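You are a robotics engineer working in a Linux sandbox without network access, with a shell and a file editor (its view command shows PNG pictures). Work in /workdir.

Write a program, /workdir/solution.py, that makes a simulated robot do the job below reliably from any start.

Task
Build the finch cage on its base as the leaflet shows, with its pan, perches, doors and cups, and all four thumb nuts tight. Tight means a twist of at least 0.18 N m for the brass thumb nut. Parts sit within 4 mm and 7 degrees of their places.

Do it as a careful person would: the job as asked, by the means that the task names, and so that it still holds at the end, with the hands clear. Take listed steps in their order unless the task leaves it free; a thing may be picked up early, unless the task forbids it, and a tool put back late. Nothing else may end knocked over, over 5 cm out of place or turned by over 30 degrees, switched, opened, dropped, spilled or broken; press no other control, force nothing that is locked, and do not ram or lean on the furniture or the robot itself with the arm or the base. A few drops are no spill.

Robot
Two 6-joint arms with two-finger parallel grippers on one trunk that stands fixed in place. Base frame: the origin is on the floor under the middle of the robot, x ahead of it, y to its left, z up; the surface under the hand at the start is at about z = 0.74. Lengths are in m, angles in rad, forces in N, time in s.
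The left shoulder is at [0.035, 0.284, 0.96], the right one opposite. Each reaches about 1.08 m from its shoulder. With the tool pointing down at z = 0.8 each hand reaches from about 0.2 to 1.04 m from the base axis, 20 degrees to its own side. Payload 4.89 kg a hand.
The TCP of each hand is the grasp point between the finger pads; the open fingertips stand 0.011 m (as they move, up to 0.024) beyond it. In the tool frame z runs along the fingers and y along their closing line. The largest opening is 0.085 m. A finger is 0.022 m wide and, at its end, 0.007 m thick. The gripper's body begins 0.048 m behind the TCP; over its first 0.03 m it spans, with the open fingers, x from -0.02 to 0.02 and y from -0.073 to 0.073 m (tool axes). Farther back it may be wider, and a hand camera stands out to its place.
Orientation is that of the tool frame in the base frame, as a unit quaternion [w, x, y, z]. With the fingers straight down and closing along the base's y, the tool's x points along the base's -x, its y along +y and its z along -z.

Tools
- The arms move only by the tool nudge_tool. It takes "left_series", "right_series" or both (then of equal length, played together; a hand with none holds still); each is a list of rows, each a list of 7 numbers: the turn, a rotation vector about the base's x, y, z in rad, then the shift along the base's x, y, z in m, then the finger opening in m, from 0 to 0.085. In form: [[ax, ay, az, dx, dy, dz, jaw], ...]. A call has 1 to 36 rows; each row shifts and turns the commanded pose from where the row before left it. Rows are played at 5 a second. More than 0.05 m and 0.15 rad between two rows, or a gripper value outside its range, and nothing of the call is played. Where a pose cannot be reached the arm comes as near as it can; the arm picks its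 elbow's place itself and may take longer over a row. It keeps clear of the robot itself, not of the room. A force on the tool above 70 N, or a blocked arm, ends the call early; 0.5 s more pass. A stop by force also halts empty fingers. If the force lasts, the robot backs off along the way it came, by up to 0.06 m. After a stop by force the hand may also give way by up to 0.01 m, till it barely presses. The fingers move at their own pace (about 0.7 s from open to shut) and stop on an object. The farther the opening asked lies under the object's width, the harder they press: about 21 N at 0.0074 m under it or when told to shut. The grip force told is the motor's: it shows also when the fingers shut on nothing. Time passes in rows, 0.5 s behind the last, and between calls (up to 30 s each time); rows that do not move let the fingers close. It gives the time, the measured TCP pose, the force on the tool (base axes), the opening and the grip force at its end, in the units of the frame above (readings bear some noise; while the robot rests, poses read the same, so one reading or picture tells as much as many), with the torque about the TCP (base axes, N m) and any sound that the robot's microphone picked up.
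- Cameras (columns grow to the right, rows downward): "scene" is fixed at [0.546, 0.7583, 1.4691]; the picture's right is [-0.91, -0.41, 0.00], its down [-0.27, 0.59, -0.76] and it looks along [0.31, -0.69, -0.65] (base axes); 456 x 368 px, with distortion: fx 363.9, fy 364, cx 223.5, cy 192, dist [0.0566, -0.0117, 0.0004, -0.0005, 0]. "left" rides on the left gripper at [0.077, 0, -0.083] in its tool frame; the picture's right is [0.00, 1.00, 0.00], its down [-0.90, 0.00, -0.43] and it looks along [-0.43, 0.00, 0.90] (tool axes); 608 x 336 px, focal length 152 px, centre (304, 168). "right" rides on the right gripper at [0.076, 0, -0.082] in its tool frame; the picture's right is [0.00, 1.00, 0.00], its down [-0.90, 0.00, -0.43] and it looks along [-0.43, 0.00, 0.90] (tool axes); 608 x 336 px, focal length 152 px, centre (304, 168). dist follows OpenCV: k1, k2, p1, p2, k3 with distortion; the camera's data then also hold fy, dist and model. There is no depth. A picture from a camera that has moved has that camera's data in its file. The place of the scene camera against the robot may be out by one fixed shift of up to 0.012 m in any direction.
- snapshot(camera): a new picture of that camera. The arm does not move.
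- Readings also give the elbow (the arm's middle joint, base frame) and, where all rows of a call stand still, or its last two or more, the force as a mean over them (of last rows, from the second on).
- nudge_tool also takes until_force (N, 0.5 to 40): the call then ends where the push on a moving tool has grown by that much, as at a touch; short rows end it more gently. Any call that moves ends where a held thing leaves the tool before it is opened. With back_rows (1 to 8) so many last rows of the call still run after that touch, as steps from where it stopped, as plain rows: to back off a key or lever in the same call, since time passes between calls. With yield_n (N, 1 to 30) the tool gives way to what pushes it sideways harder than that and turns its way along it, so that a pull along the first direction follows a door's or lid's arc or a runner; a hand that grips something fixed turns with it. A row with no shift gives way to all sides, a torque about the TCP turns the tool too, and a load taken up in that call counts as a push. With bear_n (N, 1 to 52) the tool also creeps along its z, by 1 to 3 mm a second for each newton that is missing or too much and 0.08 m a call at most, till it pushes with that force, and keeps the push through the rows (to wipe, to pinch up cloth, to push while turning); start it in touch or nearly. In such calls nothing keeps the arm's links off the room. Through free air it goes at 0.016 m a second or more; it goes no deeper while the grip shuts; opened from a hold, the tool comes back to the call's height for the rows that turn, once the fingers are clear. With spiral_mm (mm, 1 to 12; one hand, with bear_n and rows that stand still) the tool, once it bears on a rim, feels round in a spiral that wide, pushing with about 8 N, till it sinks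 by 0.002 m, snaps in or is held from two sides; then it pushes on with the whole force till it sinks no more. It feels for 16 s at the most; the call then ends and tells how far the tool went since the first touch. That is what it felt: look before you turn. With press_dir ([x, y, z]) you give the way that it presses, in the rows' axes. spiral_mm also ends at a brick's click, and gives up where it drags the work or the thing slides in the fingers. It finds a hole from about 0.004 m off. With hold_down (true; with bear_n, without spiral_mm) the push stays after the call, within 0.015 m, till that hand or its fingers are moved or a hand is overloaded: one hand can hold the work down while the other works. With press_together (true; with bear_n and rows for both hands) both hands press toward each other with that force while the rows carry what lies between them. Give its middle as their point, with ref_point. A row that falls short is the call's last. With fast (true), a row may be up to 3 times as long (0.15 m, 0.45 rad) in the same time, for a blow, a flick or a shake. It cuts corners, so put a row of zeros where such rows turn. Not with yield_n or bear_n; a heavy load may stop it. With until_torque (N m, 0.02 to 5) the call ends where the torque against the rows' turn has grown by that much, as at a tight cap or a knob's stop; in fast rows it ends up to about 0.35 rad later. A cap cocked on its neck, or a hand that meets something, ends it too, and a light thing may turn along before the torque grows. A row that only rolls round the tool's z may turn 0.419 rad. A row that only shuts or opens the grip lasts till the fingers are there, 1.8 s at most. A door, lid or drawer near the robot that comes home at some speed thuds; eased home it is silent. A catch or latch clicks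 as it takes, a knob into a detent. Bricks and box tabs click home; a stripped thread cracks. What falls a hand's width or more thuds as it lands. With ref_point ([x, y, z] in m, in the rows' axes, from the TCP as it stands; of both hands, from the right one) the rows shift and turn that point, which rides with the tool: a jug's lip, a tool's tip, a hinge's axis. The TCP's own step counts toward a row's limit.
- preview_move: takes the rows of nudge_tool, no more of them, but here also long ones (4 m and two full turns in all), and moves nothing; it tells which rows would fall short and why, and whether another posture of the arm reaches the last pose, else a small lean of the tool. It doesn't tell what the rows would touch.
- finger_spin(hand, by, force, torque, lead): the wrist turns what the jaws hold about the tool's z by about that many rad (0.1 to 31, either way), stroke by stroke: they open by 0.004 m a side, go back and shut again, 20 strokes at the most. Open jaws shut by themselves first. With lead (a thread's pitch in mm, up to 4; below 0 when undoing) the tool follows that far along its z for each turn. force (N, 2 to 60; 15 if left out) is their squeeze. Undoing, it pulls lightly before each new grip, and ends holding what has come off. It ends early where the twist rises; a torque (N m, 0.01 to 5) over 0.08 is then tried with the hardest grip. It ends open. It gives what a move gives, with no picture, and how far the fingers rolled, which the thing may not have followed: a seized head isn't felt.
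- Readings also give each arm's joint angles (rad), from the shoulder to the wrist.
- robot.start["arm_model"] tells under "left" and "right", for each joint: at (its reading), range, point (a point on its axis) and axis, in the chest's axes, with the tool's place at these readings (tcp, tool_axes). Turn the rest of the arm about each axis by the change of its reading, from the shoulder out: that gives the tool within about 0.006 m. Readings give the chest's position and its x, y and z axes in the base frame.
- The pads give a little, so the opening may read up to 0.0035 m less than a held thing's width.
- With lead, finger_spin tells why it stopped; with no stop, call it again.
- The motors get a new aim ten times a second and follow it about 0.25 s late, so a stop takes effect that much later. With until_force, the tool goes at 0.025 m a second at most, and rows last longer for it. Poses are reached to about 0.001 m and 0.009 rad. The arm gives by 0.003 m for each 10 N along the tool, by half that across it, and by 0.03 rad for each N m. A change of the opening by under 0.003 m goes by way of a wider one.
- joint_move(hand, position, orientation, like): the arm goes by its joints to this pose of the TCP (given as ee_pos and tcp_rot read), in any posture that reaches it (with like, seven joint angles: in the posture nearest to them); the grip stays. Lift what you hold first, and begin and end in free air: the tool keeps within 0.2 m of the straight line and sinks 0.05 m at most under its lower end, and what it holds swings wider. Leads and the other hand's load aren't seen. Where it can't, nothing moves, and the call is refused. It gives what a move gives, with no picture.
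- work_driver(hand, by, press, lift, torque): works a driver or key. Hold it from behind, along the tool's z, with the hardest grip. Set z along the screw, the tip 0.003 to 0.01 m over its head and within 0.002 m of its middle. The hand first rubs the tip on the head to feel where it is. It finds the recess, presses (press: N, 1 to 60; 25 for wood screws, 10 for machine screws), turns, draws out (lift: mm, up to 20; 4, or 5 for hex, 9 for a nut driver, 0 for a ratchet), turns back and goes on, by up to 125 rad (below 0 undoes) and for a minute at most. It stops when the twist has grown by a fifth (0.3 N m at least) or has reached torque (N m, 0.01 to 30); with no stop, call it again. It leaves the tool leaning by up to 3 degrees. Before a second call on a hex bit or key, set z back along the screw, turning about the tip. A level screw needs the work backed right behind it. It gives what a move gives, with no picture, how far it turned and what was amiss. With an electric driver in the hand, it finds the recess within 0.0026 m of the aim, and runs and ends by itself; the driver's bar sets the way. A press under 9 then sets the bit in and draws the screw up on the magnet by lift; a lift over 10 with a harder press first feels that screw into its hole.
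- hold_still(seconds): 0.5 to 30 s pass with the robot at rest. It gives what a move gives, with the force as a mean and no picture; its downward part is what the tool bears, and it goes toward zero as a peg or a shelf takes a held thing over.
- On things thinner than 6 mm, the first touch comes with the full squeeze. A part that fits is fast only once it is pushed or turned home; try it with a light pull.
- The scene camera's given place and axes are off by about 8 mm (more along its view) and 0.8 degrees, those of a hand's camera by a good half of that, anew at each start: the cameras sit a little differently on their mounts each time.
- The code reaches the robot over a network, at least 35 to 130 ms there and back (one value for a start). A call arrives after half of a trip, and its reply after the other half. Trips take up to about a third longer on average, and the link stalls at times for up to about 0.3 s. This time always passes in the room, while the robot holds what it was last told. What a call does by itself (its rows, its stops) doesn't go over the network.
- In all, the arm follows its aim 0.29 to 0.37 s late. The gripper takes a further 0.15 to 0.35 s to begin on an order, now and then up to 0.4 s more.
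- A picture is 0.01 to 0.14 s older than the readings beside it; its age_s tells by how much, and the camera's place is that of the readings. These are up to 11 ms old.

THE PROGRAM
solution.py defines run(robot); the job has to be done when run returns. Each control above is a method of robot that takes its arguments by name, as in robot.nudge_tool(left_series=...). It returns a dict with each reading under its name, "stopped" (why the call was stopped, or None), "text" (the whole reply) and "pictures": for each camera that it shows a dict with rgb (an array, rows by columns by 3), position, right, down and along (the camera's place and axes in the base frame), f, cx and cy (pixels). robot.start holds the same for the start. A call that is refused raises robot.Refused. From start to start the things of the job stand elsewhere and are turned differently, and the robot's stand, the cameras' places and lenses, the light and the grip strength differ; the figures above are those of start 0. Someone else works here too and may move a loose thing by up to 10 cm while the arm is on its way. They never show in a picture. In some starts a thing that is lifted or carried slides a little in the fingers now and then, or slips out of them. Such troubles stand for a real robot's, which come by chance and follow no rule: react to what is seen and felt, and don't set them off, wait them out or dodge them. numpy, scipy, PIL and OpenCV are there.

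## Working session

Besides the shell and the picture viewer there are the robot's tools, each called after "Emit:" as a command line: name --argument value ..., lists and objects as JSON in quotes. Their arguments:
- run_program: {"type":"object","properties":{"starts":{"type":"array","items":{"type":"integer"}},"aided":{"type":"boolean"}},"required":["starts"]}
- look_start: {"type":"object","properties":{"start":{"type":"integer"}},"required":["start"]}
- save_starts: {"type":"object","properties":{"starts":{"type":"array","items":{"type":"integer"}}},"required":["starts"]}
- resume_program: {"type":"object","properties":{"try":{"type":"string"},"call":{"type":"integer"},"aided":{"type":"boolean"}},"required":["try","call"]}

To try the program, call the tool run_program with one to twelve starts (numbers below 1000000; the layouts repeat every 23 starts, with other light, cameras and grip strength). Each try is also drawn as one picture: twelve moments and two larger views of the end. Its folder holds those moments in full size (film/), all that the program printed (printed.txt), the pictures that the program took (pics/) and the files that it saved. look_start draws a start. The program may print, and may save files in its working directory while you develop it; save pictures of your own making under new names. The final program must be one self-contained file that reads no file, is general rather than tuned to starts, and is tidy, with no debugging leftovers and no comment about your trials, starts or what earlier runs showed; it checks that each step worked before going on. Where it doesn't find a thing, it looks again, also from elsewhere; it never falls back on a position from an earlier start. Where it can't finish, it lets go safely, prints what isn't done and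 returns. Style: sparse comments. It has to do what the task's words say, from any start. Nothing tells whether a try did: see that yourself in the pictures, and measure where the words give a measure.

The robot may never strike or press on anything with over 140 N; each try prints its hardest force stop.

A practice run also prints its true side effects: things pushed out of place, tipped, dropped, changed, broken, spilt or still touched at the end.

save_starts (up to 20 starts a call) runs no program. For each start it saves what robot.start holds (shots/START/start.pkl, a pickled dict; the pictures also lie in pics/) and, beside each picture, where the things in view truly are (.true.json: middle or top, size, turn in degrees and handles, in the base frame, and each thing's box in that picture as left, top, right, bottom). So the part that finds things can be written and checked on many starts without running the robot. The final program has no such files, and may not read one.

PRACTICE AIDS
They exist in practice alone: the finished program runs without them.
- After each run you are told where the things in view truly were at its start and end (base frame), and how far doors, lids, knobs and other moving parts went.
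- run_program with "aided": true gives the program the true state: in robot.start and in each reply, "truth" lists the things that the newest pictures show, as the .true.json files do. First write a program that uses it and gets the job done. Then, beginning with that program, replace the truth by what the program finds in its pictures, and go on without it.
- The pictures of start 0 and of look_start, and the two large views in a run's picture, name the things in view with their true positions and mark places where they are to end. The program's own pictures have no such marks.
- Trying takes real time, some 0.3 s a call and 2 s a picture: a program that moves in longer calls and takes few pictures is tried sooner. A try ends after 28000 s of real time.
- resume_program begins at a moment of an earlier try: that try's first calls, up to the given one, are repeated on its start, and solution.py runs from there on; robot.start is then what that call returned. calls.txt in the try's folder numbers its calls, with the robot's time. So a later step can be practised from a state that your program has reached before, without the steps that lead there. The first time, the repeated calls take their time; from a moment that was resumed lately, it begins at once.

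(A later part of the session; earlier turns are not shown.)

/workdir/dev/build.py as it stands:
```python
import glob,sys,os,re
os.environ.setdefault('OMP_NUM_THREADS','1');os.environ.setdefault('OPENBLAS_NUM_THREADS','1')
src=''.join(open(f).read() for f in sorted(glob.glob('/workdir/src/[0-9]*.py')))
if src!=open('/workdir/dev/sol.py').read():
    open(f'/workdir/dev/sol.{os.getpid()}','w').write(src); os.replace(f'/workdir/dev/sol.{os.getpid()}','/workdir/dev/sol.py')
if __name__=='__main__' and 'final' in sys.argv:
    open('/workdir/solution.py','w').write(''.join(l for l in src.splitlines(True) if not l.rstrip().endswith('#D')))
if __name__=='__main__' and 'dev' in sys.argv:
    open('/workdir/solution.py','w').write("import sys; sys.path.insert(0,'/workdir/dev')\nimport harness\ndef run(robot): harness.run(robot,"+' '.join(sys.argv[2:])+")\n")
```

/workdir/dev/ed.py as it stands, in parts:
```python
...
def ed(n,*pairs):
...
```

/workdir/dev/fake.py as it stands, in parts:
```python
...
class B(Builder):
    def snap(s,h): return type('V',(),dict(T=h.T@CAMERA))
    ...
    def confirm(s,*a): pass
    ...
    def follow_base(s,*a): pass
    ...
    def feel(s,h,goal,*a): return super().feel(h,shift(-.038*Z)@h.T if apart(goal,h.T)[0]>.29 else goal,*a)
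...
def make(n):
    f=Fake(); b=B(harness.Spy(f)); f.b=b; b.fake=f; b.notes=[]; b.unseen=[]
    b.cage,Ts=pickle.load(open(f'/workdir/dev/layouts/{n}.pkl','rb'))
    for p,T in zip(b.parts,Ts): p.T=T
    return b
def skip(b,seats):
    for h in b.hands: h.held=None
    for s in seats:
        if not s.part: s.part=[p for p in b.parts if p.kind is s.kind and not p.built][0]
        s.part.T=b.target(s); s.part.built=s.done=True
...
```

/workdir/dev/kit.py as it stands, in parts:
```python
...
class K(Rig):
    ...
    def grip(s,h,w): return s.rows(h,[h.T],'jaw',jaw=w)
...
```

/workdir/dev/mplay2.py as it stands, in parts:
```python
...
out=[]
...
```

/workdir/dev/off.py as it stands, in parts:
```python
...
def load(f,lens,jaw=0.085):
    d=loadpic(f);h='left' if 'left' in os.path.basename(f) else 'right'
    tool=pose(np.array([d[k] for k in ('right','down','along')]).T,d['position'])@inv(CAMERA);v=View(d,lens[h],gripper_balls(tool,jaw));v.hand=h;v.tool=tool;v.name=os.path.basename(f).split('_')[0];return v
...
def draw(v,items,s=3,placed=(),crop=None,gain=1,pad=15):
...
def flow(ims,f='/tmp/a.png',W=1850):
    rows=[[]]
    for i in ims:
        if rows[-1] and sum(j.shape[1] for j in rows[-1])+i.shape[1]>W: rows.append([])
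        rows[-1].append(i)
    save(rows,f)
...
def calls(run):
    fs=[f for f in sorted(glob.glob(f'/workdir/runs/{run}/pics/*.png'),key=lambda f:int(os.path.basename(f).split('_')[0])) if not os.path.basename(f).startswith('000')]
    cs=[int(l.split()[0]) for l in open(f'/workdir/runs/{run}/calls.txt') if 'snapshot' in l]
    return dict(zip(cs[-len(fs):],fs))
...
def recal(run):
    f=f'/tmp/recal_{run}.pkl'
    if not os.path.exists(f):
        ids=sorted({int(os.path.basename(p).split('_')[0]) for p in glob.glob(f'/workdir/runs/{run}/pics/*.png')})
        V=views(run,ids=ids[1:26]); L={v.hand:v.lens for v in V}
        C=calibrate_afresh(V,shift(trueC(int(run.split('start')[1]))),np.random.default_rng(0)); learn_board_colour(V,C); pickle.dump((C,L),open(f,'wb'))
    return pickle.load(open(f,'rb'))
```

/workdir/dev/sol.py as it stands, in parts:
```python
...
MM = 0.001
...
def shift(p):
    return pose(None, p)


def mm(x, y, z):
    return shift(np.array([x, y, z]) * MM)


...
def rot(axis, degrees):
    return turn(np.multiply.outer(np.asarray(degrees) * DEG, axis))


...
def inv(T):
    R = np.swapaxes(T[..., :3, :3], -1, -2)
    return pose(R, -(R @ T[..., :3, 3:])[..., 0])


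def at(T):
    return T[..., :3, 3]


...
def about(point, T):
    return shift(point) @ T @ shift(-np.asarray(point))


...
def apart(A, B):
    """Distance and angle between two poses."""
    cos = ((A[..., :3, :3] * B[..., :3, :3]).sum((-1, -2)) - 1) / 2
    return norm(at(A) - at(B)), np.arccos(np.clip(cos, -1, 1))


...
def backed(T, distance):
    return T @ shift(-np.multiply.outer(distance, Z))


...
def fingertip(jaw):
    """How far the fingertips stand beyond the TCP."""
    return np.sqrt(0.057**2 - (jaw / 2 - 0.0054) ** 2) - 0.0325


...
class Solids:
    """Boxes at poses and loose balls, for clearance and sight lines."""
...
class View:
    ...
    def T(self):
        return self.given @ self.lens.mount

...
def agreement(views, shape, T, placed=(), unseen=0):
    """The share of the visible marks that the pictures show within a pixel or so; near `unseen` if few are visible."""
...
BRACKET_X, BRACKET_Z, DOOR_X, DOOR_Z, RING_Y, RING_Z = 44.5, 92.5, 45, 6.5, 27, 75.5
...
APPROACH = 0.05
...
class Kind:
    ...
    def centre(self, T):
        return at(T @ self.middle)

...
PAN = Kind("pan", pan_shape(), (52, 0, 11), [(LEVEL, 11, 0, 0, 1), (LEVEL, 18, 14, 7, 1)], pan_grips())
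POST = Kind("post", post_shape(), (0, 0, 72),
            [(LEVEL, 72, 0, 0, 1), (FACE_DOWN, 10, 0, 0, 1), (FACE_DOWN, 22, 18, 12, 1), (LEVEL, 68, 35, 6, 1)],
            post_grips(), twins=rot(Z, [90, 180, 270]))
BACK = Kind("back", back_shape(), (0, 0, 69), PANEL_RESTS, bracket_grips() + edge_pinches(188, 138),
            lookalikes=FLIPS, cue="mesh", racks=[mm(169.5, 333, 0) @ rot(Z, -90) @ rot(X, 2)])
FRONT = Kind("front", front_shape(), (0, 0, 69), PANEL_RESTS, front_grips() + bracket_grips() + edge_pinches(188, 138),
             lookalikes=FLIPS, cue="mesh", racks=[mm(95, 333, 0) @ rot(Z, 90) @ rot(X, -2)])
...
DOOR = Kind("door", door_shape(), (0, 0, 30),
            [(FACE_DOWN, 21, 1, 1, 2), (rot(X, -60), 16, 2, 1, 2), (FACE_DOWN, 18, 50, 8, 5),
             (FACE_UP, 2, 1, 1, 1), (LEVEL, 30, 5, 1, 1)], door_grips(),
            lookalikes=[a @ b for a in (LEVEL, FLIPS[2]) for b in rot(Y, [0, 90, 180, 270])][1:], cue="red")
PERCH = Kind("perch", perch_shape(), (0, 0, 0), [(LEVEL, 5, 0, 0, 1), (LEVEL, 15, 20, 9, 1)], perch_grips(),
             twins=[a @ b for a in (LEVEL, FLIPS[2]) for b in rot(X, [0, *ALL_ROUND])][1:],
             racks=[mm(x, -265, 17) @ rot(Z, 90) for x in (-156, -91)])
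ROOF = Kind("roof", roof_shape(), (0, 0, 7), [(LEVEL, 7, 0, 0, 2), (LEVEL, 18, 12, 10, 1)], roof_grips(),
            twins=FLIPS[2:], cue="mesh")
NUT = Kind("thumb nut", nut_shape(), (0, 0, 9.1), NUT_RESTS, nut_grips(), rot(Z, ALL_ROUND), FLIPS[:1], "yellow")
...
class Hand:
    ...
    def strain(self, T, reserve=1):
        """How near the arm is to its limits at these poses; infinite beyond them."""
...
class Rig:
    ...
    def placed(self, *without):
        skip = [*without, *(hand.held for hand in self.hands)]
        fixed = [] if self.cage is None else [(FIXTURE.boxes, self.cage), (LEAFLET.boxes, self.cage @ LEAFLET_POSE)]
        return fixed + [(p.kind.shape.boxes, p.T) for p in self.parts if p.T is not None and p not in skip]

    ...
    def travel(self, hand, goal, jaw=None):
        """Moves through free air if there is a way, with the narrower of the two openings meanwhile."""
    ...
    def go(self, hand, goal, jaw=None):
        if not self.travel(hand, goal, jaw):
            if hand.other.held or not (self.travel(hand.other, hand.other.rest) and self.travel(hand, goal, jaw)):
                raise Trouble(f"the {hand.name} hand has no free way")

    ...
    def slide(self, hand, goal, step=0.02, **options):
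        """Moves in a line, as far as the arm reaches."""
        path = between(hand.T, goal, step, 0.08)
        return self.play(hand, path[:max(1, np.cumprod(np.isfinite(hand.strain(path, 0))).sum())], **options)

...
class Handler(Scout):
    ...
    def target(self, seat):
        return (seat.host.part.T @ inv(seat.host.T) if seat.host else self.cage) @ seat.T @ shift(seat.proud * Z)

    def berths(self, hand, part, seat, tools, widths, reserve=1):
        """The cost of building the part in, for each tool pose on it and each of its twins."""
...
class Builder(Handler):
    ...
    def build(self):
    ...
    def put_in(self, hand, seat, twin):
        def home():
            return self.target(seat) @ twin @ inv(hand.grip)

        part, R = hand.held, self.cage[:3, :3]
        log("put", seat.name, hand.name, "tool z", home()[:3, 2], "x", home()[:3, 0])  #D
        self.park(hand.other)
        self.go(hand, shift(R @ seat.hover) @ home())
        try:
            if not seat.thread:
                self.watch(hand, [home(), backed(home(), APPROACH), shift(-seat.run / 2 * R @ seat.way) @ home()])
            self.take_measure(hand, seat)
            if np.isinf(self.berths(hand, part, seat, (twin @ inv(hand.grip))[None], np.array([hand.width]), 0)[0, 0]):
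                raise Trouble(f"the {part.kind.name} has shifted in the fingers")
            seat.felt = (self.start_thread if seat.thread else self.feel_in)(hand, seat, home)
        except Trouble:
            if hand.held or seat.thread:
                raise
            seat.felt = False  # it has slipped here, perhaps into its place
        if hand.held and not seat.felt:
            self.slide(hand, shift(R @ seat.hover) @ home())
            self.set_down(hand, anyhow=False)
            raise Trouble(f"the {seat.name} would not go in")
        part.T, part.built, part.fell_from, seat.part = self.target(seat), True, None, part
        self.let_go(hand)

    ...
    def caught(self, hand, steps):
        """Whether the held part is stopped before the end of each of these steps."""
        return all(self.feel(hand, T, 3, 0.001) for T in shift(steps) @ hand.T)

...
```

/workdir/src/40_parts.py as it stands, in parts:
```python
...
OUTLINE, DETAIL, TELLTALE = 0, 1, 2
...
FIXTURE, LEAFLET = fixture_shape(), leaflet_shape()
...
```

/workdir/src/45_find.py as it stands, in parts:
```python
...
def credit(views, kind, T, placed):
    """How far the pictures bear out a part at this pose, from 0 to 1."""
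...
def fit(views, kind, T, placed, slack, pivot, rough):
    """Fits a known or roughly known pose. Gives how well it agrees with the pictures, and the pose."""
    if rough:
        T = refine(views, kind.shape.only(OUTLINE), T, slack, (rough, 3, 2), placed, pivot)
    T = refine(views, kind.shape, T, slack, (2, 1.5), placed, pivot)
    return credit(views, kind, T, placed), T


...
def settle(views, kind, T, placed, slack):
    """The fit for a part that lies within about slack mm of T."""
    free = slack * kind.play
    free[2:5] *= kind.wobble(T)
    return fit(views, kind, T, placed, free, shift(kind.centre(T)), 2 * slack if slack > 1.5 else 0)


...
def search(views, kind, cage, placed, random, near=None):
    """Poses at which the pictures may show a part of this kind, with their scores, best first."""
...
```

```bash
cd /workdir/dev; cat fake.py fask.py; cat ed.py; grep -n "host" ../src/*.py | cut -c1-160
```

```text
# kinematic test of the planner: python3 fake.py layout.. 
from off import *
import harness,traceback
from harness import log
import sol
class Fake:
    Refused=RuntimeError
    def __init__(s):
        s.start=dict(pickle.load(open('/workdir/shots/0/start.pkl','rb'))); s.t=0; s.state=dict(s.start); s.state.update(left_force=[-3,0,3],right_force=[-3,0,3]); s.b=None; s.turned=0; s.want=None
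    def nudge_tool(s,**kw):
        for h in SIDES:
            if h+'_series' in kw:
                w,x,y,z=s.state[h+'_tcp_rot']; T=pose(Rotation.from_quat([x,y,z,w]).as_matrix(),s.state[h+'_ee_pos']); stop=None
                for r in kw[h+'_series']:
                    k=3 if kw.get('fast') else 1
                    assert norm(r[:3])<=.15*k and norm(r[3:6])<=.05*k,r
                    s.t+=.2
                    if 'until_torque' in kw:
                        s.turned+=norm(r[:3])
                        if s.turned>6.1*2*np.pi: stop='torque grew'; break
                    T=pose((turn(r[:3])@T)[:3,:3],at(T)+r[3:6])
                hand=[x for x in s.b.hands if x.name==h][0]
                q=Rotation.from_matrix(T[:3,:3]).as_quat(); s.state[h+'_tcp_rot']=[q[3],*q[:3]]; s.state[h+'_ee_pos']=at(T)
                W=[w for w in WIDTHS if abs(max(0,w-SQUEEZE)-r[6])<1e-6]
                s.state[h+'_width']=r[6] if not W else hand.hold['width'] if hand.held else s.want if s.want in W and len(kw[h+'_series'])==1 else r[6]
        s.t+=.7
        return dict(s.state,stopped=stop,time_s=s.t)
WIDTHS=sorted({float(w) for k in KIT for w in k.grips['width']})
class B(Builder):
    def snap(s,h): return type('V',(),dict(T=h.T@CAMERA))
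    def locate(s,p):
        if p.T is None:
            if p.fell_from is None: raise Trouble('unknown')
            p.T=s.lastT; p.fell_from=None
        v=s.look(p.kind.points(p.T),2)
        if len(v)<2: s.notes.append('fewviews '+p.kind.name)
        return v
    def confirm(s,*a): pass
    def measure(s,*a): pass
    def follow_base(s,*a): pass
    def refit(s,*a): return 1
    def in_place(s,*a): return True
    def take_measure(s,*a): pass
    def start_thread(s,h,seat,home): s.slide(h,home()); return True
    def tighten(s,seat): return True
    def feel(s,h,goal,*a): return super().feel(h,shift(-.038*Z)@h.T if apart(goal,h.T)[0]>.29 else goal,*a)
    def let_go(s,h): s.lastT=h.T@h.grip; super().let_go(h)
    def close_on(s,h,p,T,g): s.fake.want=float(g['width']); s.fake.turned=0; super().close_on(h,p,T,g)
    def hand_over(s,g,seats): s.notes.append('HO:'+g.held.kind.name); return super().hand_over(g,seats)
    def aim(s,*a):
        r=super().aim(*a)
        if not r: s.notes.append('noaim')
        elif a[0].other.held: log('watch',norm(at(a[0].T@CAMERA)-a[1].mean(0)),unit(at(a[0].T@CAMERA)-a[1].mean(0))@a[0].other.T[:3,1])
        return r
    def add(s,seats):
        try: super().add(seats)
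        except Trouble as t:
            if os.environ.get('DBG'): raise KeyError(s)
            s.notes.append(f'[{seats[0].name}: {t}]'); raise
def make(n):
    f=Fake(); b=B(harness.Spy(f)); f.b=b; b.fake=f; b.notes=[]; b.unseen=[]
    b.cage,Ts=pickle.load(open(f'/workdir/dev/layouts/{n}.pkl','rb'))
    for p,T in zip(b.parts,Ts): p.T=T
    return b
def skip(b,seats):
    for h in b.hands: h.held=None
    for s in seats:
        if not s.part: s.part=[p for p in b.parts if p.kind is s.kind and not p.built][0]
        s.part.T=b.target(s); s.part.built=s.done=True
sol.print=lambda *a:None
harness.QUIET=True
if __name__=='__main__':
  only=[a for a in sys.argv[1:] if not a.isdigit()]
  for n in [a for a in sys.argv[1:] if a.isdigit()]:
    harness.F=open(f'/tmp/fake{n}.log','w'); b=make(n); t=time.time(); allseats=b.seats
    for g in list(b.steps):
        b.seats=g; b.steps=[g]; kind=g[0].kind
        if not only or any(o in kind.name for o in only):
            try: b.build()
            except Trouble: b.notes.append('FAILED '+kind.name)
        skip(b,b.seats)
    print(n,f'cpu{time.time()-t:.0f} sim{b.fake.t:.0f}',*[k+(f'x{c}' if (c:=len(list(g)))>1 else '') for k,g in itertools.groupby(b.notes)],flush=True)
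from fake import *
class B2(B):
    def take_measure(s,h,seat,*a):
        if seat.kind is BACK and not getattr(s,'once',0): s.once=1; h.firm=False; h.grip=about(.01*Z,rot(X,-7)@rot(Z,3))@h.grip; raise Trouble('askew')
import fake; fake.B=B2
for n in sys.argv[1:]:
    harness.F=open(f'/tmp/fask{n}.log','w'); b=make(n); t=time.time()
    for g in list(b.steps)[:4]:
        b.seats=g; b.steps=[g]
        if g[0].kind is BACK:
            try: b.build()
            except Trouble: b.notes.append('FAILED')
        skip(b,b.seats)
    print(n,'%.0f'%(time.time()-t),b.notes)
import glob
def ed(n,*pairs):
    f=glob.glob(f'/workdir/src/{n}_*.py')[0]; s=open(f).read()
    for p in pairs:
        if len(p)==2:
            assert s.count(p[0])>=1,('missing',p[0][:60]); assert s.count(p[0])==1,('many',p[0][:60]); s=s.replace(p[0],p[1])
        else:
            a=s.index(p[0]); b=s.index(p[1],a+1) if p[1] else len(s); s=s[:a]+p[2]+s[b:]
    open(f,'w').write(s)
../src/42_kinds.py:109:    def __init__(self, name, kind, T, run, slop=1, catch=10, way=-Z, hover=(0, 0, 22), bias=1, host=None, thread=0):
../src/42_kinds.py:110:        self.name, self.kind, self.T, self.way, self.host = name, kind, T, way, host
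../src/42_kinds.py:139:             hover=(-55, 0, 15), bias=1.8, host=front),
../src/70_handle.py:24:        return (seat.host.part.T @ inv(seat.host.T) if seat.host else self.cage) @ seat.T @ shift(seat.proud * Z)
../src/80_build.py:88:        if seat.host:
../src/80_build.py:89:            host = seat.host.part
../src/80_build.py:90:            pivot = shift(host.kind.centre(host.T))
../src/80_build.py:91:            host.T = fit(views, host.kind, host.T, self.placed(host), 0.8 * host.kind.play, pivot, 3)[1]
../src/80_build.py:130:                if seat.host:
```

```bash
cd /workdir/dev; python3 - <<E
from ed import ed
ed(42,(", bias=1, host=None, thread=0):",", bias=1, thread=0):"),
("self.name, self.kind, self.T, self.way, self.host = name, kind, T, way, host","self.name, self.kind, self.T, self.way = name, kind, T, way"),
("mm(s * DOOR_X, 5.2, DOOR_Z), 57, 1.1, 13,\n             hover=(-55, 0, 15), bias=1.8, host=front),","mm(s * DOOR_X, 5.1, DOOR_Z), 57, 1.1, 13,\n             hover=(-55, 0, 15), bias=1.8),"),
("""        self.misses = []  # tool poses at which taking it failed
""","""        self.misses, self.fumbles = [], []  # tool poses at which taking it failed: in the room, and on the part

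    @contextlib.contextmanager
    def attempt(self, tool, grip):
        try:
            yield
        except Trouble:
            self.misses.append(tool)
            self.fumbles.append(grip["tool"])
            raise
"""))
ed(10,("import functools\n","import contextlib\nimport functools\n"),('''SIDES = {"left": 1, "right": -1}
''','''SIDES = {"left": 1, "right": -1}


class Trouble(Exception):
    """A step did not work."""
'''))
ed(50,("""class Trouble(Exception):
    pass


""",""),
("""        return np.where((spare > 0.001 + 0.006 * reserve) & (to_limit > 0.025 * reserve) & ~folded, cost, np.inf)
""","""        within = (spare > max(0.001 + 0.006 * reserve, -0.004)) & (to_limit > 0.025 * reserve)
        return np.where(within & ~folded, cost, np.inf)

    def reaches(self, T):
        \"\"\"Whether these poses lie within the arm's limits, or no farther beyond them than it stands now.\"\"\"
        reserve = next((r for r in np.arange(0, -8, -0.25) if np.isfinite(self.strain(self.T, r))), 0)
        return np.isfinite(self.strain(T, 1.2 * reserve))
"""),
("return np.isfinite(hand.strain(poses, 0)) & (world","return hand.reaches(poses) & (world"),
("np.cumprod(np.isfinite(hand.strain(path, 0))).sum())]","np.cumprod(hand.reaches(path)).sum())]"))
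ed(70,("return (seat.host.part.T @ inv(seat.host.T) if seat.host else self.cage) @ seat.T","return self.cage @ seat.T"),
("""class Handler(Scout):""","""def shyness(T, misses):
    \"\"\"A cost on poses that are like those that have failed.\"\"\"
    gaps = [apart(T, miss) for miss in misses]
    return sum(1.5 * np.exp(-dist / 0.02 - angle / 0.5) for dist, angle in gaps)


class Handler(Scout):"""),
("""        cost, tools = (wishes + grips["cost"])[index], hold @ kind.twins[twin] @ grips["tool"][index]
""","""        cost = (wishes + grips["cost"] + shyness(grips["tool"], part.fumbles))[index]
        tools = hold @ kind.twins[twin] @ grips["tool"][index]
"""),
("world = Solids(self.placed(part))","world = Solids([(boxes + 0.009 * np.r_[0, 0, 0, 1, 1, 1, 0], T) for boxes, T in self.placed(part)])"),
(".min(1) < 0.025] = np.inf",".min(1) < 0.016] = np.inf"),
("""            total = cost[batch, None] + ease + taker.strain(places @ tools[batch, None])
""","""            goals = places @ tools[batch, None]
            total = cost[batch, None] + ease + taker.strain(goals) + 2 * shyness(goals, part.misses)
"""),
("""            for miss in part.misses:
                dist, angle = apart(T, miss)
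                cost += 1.5 * np.exp(-dist / 0.02 - angle / 0.5)
""",""),
("""[..., :2])
        for hand in self.hands:""","""[..., :2])
        toll += shyness(T, part.misses)
        for hand in self.hands:"""),
("""        part.misses.append(tool)
        self.slide""","""        self.slide"""),
("""        self.go(hand, backed(part.T @ twin @ grip["tool"], APPROACH), grip["opening"])
        self.confirm(hand, part, views)
        self.close_on(hand, part, part.T @ twin @ grip["tool"], grip)
""","""        with part.attempt(part.T @ twin @ grip["tool"], grip):
            self.go(hand, backed(part.T @ twin @ grip["tool"], APPROACH), grip["opening"])
            self.confirm(hand, part, views)
            self.close_on(hand, part, part.T @ twin @ grip["tool"], grip)
"""),
("""            self.go(giver, place)
""","""            with part.attempt(place @ giver.grip @ twin @ grip["tool"], grip):
                self.go(giver, place)
"""),
("""        self.go(taker, backed(giver.T @ giver.grip @ twin @ grip["tool"], APPROACH), grip["opening"])
        self.measure(giver, [*views, self.snap(taker)])
        self.close_on(taker, part, giver.T @ giver.grip @ twin @ grip["tool"], grip)
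""","""        with part.attempt(giver.T @ giver.grip @ twin @ grip["tool"], grip):
            self.go(taker, backed(giver.T @ giver.grip @ twin @ grip["tool"], APPROACH), grip["opening"])
            self.measure(giver, [*views, self.snap(taker)])
            self.close_on(taker, part, giver.T @ giver.grip @ twin @ grip["tool"], grip)
"""),
("""        if np.isfinite(cost.min()):
            self.go(hand, above[cost.argmin()])
        elif not anyhow:
            return
""","""        if not (any(np.isfinite(cost[k]) and self.travel(hand, above[k]) for k in np.argsort(cost)[:4]) or anyhow):
            return
"""),
("""        part, world = hand.held, self.world(hand)
""","""        self.travel(hand.other, hand.other.rest)
        part, world = hand.held, self.world(hand)
"""))
ed(80,("patience = 4 + 2 * len(step)","patience = 8 + 2 * len(step)"),
("""            self.take_measure(hand, seat)
            if np.isinf(self.berths(hand, part, seat, (twin @ inv(hand.grip))[None], np.array([hand.width]), 0)[0, 0]):
                raise Trouble(f"the {part.kind.name} has shifted in the fingers")
""","""            self.take_measure(hand, seat, home)
"""),
("    def take_measure(","    def caught(","""    def take_measure(self, hand, seat, home, caution=1):
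        views = [self.snap(hand)] if seat.thread else self.snap_both()
        self.measure(hand, views, caution)
        self.follow_base(views)
        tool = inv(self.target(seat)) @ home()
        if not hand.firm or np.isinf(self.berths(hand, hand.held, seat, tool[None], np.array([hand.width]), 0)[0, 0]):
            self.feel(hand, shift(0.015 * Z) @ hand.T, 6, 0.005)
            raise Trouble(f"the {seat.kind.name} has shifted in the fingers")

"""),
("""                if seat.host:
""","""                if seat.kind is DOOR:
"""),("self.take_measure(hand, seat, caution=0.85**k)","self.take_measure(hand, seat, home, caution=0.85**k)"),
("""            self.take_measure(hand, seat)
        return False""","""            self.take_measure(hand, seat, home)
        return False"""),
("""            if not blocked and astray > 0.4 * seat.slop:
                self.slide(hand, mouth, yield_n=30)
""","""            if blocked and seat.kind is DOOR:  # it has met the front, and the channels lie just before that
                mouth = shift(R[:, 0] * ((at(hand.T) - at(mouth)) @ R[:, 0] - 0.0012)) @ mouth
                self.slide(hand, mouth, yield_n=30)
            elif not blocked and astray > 0.4 * seat.slop:
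                self.slide(hand, mouth, yield_n=30)
"""))
E
cat > fuzz.py <<E
# planner test with random slides, pivots and failed grasps: python3 fuzz.py seed layout..
from fake import *
import fake
class B3(B):
    take_measure=Builder.take_measure
    def snap_both(s): return []
    def measure(s,h,v,*a,**k):
        r=s.r; kind=h.held.kind
        if s.fresh and s.slid.get(h.held,0)<2 and r.random()<(.7,.25)[s.slid.get(h.held,0)]:
            s.slid[h.held]=s.slid.get(h.held,0)+1
            d=r.uniform(.2,1)*(.028 if kind is POST else .005 if kind in (NUT,PERCH,PAN,ROOF) else .008 if kind is DOOR else .014); g=-h.T[2,:3]*(1,0,1); a=r.normal()*(8 if kind in (POST,DOOR) else 4)
            piv=np.array([0,0,fingertip(h.width)-.011]); h.grip=shift(d*g)@about(piv,rot(Y,a))@h.grip
            if kind in (BACK,FRONT) and .015<h.width<.03 and r.random()<.7: h.firm=False; h.grip=about(piv,rot(X,r.normal()*5)@rot(Z,r.normal()*5))@h.grip
        s.fresh=False
    def close_on(s,h,p,T,g):
        key=(p,round(at(T)[0],2),round(at(T)[1],2),round(at(T)[2],2),round(T[0,2],1),round(T[1,2],1))
        if s.bad.setdefault(key,s.r.random()<.12): raise Trouble('miss')
        super().close_on(h,p,T,g); s.fresh=True
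    def feel_in(s,h,seat,home):
        ok=super().feel_in(h,seat,home)
        if not ok: s.notes.append('NOTIN '+seat.name)
        return ok and s.r.random()>.06
fake.B=B3
if __name__=='__main__':
  only=[a for a in sys.argv[2:] if not a.isdigit()]
  for n in [a for a in sys.argv[2:] if a.isdigit()]:
    harness.F=open(f'/tmp/fuzz{n}.log','w'); b=make(n); t=time.time(); b.slid={}; b.bad={}; out=[]
    for i,g in enumerate(list(b.steps)):
        b.seats=g; b.steps=[g]; b.notes=[]; b.r=np.random.default_rng([int(sys.argv[1]),int(n),i]); b.random=np.random.default_rng(i)
        if not only or any(o in g[0].kind.name for o in only):
            try: b.build()
            except Trouble: b.notes.append('FAILED')
            except Exception: b.notes.append('CRASH '+traceback.format_exc()[-500:])
        N=[x.split(': ')[-1][:-1].replace('the ','') if x[0]=='[' else x[:2] if x[:2]=='HO' else x for x in b.notes]
        if len(N)>7 or any(x!='HO' and x!='miss' and 'shifted' not in x and 'would not' not in x for x in N): out.append(f'\n   {g[0].name}: '+','.join('sh' if 'shifted' in x else x for x in N))
        skip(b,b.seats)
    print(n,f'cpu{time.time()-t:.0f}',*out,flush=True)
E
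python3 build.py; (timeout 420 python3 fuzz.py 1 0 2 4 6 8 10 12 14 16 18 20 22 > /tmp/z1.txt 2>&1 &); timeout 420 python3 fuzz.py 1 1 3 5 7 9 11 13 15 17 19 21 > /tmp/z2.txt 2>&1; cat /tmp/z1.txt /tmp/z2.txt | cut -c1-400
```

```text
0 cpu19 
   front left thumb nut: unknown,unknown,unknown,unknown,unknown,unknown,unknown,unknown,unknown,unknown,unknown,unknown,FAILED
2 cpu26
4 cpu31
6 cpu19
8 cpu23
10 cpu26
12 cpu30
14 cpu33 
   back: sh,HO,miss,HO,miss,HO,miss,HO,miss,HO,sh,HO,HO
16 cpu40 
   rear left post: sh,HO,HO,sh,HO,miss,HO,HO 
   left door: miss,miss,HO,miss,miss,HO,miss,HO
18 cpu25
20 cpu16
22 cpu19
1 cpu45
3 cpu18
5 cpu28
7 cpu21
9 cpu36 
   back: sh,HO,HO,sh,HO,miss,HO,HO
11 cpu24
13 cpu25
15 cpu37
17 cpu36 
   front left thumb nut: miss,miss,miss,miss,miss,miss,miss,miss
19 cpu30 
   back: sh,HO,miss,HO,HO,sh,HO,HO,miss,HO,miss,HO
21 cpu40
```

```bash
cd /workdir/dev; sed -n '/^def settle(/,/^def in_racks/p;/^def search(/,$p' ../src/45_find.py | head -75; sed -n '/^def nut_shape/,/^def cup/p' ../src/40_parts.py; python3 - <<E
from tchk import *
run='028_start98'; c=calls(run); C,L=recal(run); r=np.random.default_rng(0); P=[(FIXTURE.boxes,C)]; ims=[]
for ks in ((735,737,739),(774,776,778),(706,708,710),(652,654,656)):
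    V=[load(c[k],L,j) for k,j in zip(ks,(.06,.06,.04))]; near=at(backed(V[2].tool,-.065))
    F=search(V[:2],NUT,C,P,r,near); print(ks,[(round(s,2),(NUT.centre(inv(C)@T)*1e3).round(1),T[2,2].round(1)) for s,T in F[:2]])
    xy=NUT.centre(inv(C)@F[0][1])[:2]
    for R,hh,*_ in NUT.rests[:2]:
        T=C@shift([*xy,hh*MM])@R@inv(NUT.middle); s,U=fit(V,NUT,T,P,np.array([2,2,.1,.1,.1,.1]),shift(NUT.centre(T)),3)
        print('  ',R[2,2].round(),'%.2f'%s,[round(credit([v],NUT,U,P),2) for v in V],'tell',[round(agreement([v],NUT.shape.only(TELLTALE),U,P),2) for v in V],'settle',[(round(a,2),b[2,2].round(1)) for a,b in (settle(V[:2],NUT,U,P,2),settle(V,NUT,U,P,1))])
        if ks[0]==735: ims+=[draw(v,[(NUT.shape,U)],5,P,'auto',pad=8) for v in V]
flow(ims)
E
```

```text
def settle(views, kind, T, placed, slack):
    """The fit for a part that lies within about slack mm of T."""
    free = slack * kind.play
    free[2:5] *= kind.wobble(T)
    return fit(views, kind, T, placed, free, shift(kind.centre(T)), 2 * slack if slack > 1.5 else 0)


def close_in(views, kind, poses, random, tilted):
    def judge(poses, cell):
        return likeness(views, kind.outline, poses, cell) + 0.5 * hue(views, kind, poses)

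    cells = (8, 4, 4, 2, 2) if kind.size > 0.08 else (4, 4, 2, 2) if kind.size > 0.03 else (2, 2)
    jitter = 0.7 * cells[0] * kind.play
    jitter[2:5] *= tilted
    return climb(judge, poses, kind.middle, jitter, random, cells, 48 if tilted else 24)


def weigh(views, kind, T, placed, slack=1.6):
    T = true_to_type(views, kind, settle(views, kind, T, placed, slack)[1], placed)
    return settle(views, kind, T, placed, 1)


def blanked(placed, kind):
    """The placed things, with whatever could pass for this kind of part struck out of the pictures."""
    def blank(boxes):
        yellow = kind.cue == "yellow" and any(boxes is k.shape.boxes for k in KIT if k.cue == "yellow")
        mesh = (boxes[:, 6] == MESH) & (kind.cue == "mesh")
        return np.c_[boxes[:, :6], np.where(mesh | yellow, BLANKING, boxes[:, 6])]

    return [(blank(boxes), T) for boxes, T in placed]


def search(views, kind, cage, placed, random, near=None):
def search(views, kind, cage, placed, random, near=None):
    """Poses at which the pictures may show a part of this kind, with their scores, best first."""
    """Poses at which the pictures may show a part of this kind, with their scores, best first."""
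    placed = blanked(placed, kind)
    placed = blanked(placed, kind)
    spots, spread = seeds(views, kind, cage, placed, near)
    spots, spread = seeds(views, kind, cage, placed, near)
    solids, rough, tried, found = Solids(placed), [], [], []
    solids, rough, tried, found = Solids(placed), [], [], []
    for xy in spots:
    for xy in spots:
        chosen = best_views(views, ground(cage, xy[None], kind.rests[0][1])[0], kind.size, solids, 5)
        chosen = best_views(views, ground(cage, xy[None], kind.rests[0][1])[0], kind.size, solids, 5)
        for tilted in (False, True):
        for tilted in (False, True):
            rests = [rest for rest in kind.rests if bool(rest[2]) == tilted]
            rests = [rest for rest in kind.rests if bool(rest[2]) == tilted]
            if rests and len(chosen) > 1:
            if rests and len(chosen) > 1:
                poses = kind.resting(cage, xy + random.uniform(-spread, spread, (int(1e5 * spread), 2)), random, rests)
                poses = kind.resting(cage, xy + random.uniform(-spread, spread, (int(1e5 * spread), 2)), random, rests)
                poses, scores = close_in(chosen[:4], kind, poses, random, tilted)
                poses, scores = close_in(chosen[:4], kind, poses, random, tilted)
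                rough += [(score - 0.02 * tilted, T, chosen) for T, score in zip(poses, scores)]
                rough += [(score - 0.02 * tilted, T, chosen) for T, score in zip(poses, scores)]
    for _, T, chosen in sorted(rough, key=lambda r: -r[0]):
    for _, T, chosen in sorted(rough, key=lambda r: -r[0]):
        rivals = [U for U in tried if norm(kind.centre(T) - kind.centre(U)) < 0.02]
        rivals = [U for U in tried if norm(kind.centre(T) - kind.centre(U)) < 0.02]
        fresh = len(rivals) < 4 and all(kind.unlike(T, U) > 0.0025 for U in rivals)
        fresh = len(rivals) < 4 and all(kind.unlike(T, U) > 0.0025 for U in rivals)
        if len(tried) < 8 + 3 * KIT[kind] and fresh and vacant(solids, kind, T):
        if len(tried) < 8 + 3 * KIT[kind] and fresh and vacant(solids, kind, T):
            tried.append(T)
            tried.append(T)
            score, T = weigh(chosen, kind, T, placed)
            score, T = weigh(chosen, kind, T, placed)
            second_sight = sorted(len(shown(view, kind.shape, T, placed)) for view in chosen)[-2]
            second_sight = sorted(len(shown(view, kind.shape, T, placed)) for view in chosen)[-2]
            found.append((score * min(1, 5 * second_sight / len(kind.shape.marks)) - kind.oddness(T), T))
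            found.append((score * min(1, 5 * second_sight / len(kind.shape.marks)) - kind.oddness(T), T))
    distinct = []
def nut_shape():
    s = Shape(3)
    s.circle(14 * Z, 12.7)
    s.circle(4.2 * Z, 12.7, -Z)
    s.bar(4.2 * Z, 14 * Z, 12.7)
    s.group = TELLTALE
    s.circle(14 * Z, 2.6, wall=-1, weight=1.5, count=8)
    s.circle(0 * Z, 3, -Z, wall=-1, count=8)
    s.circle(0 * Z, 7, -Z, count=12)
    s.bar(0 * Z, 4.2 * Z, 7)
    s.paint(11, 5)
    s.paint(11, 13)
    s.solid(both(5), both(5), (0, 4.2))
    for hx, hy in ((12.3, 5), (9.4, 9.4), (5, 12.3)):
        s.solid(both(hx), both(hy), (4.2, 14))
    return s


def cup_shape():
(735, 737, 739) [(np.float64(0.67), array([-120.1,  227.1,    5.8]), np.float64(1.0)), (np.float64(0.37), array([-128.2,  246.1,   14.1]), np.float64(1.0))]
   1.0 0.53 [np.float64(0.73), np.float64(0.42), np.float64(0.53)] tell [np.float64(0.85), np.float64(0.53), np.float64(0.62)] settle [(np.float64(0.53), np.float64(1.0)), (np.float64(0.53), np.float64(1.0))]
   -1.0 0.64 [np.float64(0.66), np.float64(0.65), np.float64(0.61)] tell [np.float64(0.48), np.float64(0.53), np.float64(0.62)] settle [(np.float64(0.66), np.float64(-1.0)), (np.float64(0.64), np.float64(-1.0))]
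(774, 776, 778) [(np.float64(0.79), array([-221.8,  -89.6,    4.5]), np.float64(-1.0))]
   1.0 0.54 [np.float64(0.36), np.float64(0.59), np.float64(0.67)] tell [np.float64(0.44), np.float64(0.46), np.float64(0.41)] settle [(np.float64(0.48), np.float64(1.0)), (np.float64(0.53), np.float64(1.0))]
   -1.0 0.88 [np.float64(0.86), np.float64(0.89), np.float64(0.9)] tell [np.float64(0.72), np.float64(0.78), np.float64(0.86)] settle [(np.float64(0.88), np.float64(-1.0)), (np.float64(0.89), np.float64(-1.0))]
(706, 708, 710) [(np.float64(0.65), array([-216.5,  407.7,    9.2]), np.float64(1.0)), (np.float64(0.34), array([-198.8,  446.5,   -5.9]), np.float64(1.0))]
   1.0 0.62 [np.float64(0.75), np.float64(0.58), np.float64(0.6)] tell [np.float64(0.72), np.float64(0.53), np.float64(0.62)] settle [(np.float64(0.67), np.float64(1.0)), (np.float64(0.63), np.float64(1.0))]
   -1.0 0.46 [np.float64(0.59), np.float64(0.47), np.float64(0.36)] tell [np.float64(0.44), np.float64(0.39), np.float64(0.42)] settle [(np.float64(0.51), np.float64(-1.0)), (np.float64(0.46), np.float64(-1.0))]
(652, 654, 656) [(np.float64(0.84), array([-198.9, -125.6,    8. ]), np.float64(1.0)), (np.float64(0.06), array([-123.3, -128.5,   15. ]), np.float64(-0.9))]
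   1.0 0.76 [np.float64(0.67), np.float64(0.78), np.float64(0.82)] tell [np.float64(0.69), np.float64(0.72), np.float64(0.83)] settle [(np.float64(0.82), np.float64(1.0)), (np.float64(0.79), np.float64(1.0))]
   -1.0 0.45 [np.float64(0.72), np.float64(0.36), np.float64(0.39)] tell [np.float64(0.44), np.float64(0.22), np.float64(0.34)] settle [(np.float64(0.53), np.float64(-1.0)), (np.float64(0.45), np.float64(-1.0))]
```

View /tmp/a.png

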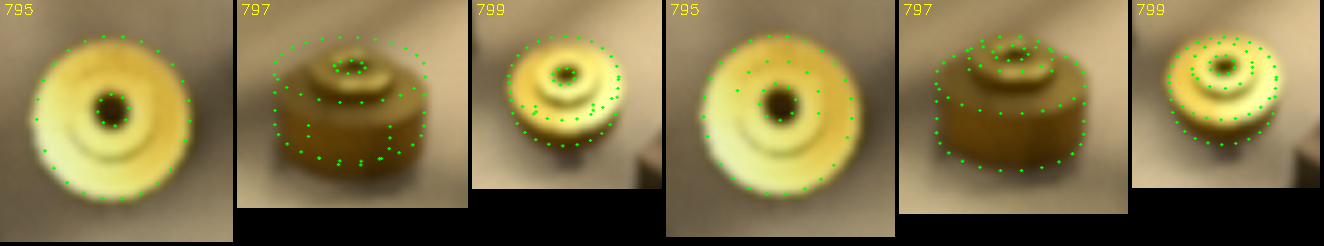

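```bash
cd /workdir; ls; wc -l src/*.py
```

```text
dev
finals
pics
runs
shots
solution.py
src
start0
   211 src/10_geom.py
   145 src/20_shape.py
   294 src/30_vision.py
   209 src/40_parts.py
    93 src/41_grips.py
   152 src/42_kinds.py
   215 src/45_find.py
   255 src/50_rig.py
   186 src/60_scout.py
   212 src/70_handle.py
   244 src/80_build.py
  2216 total
```

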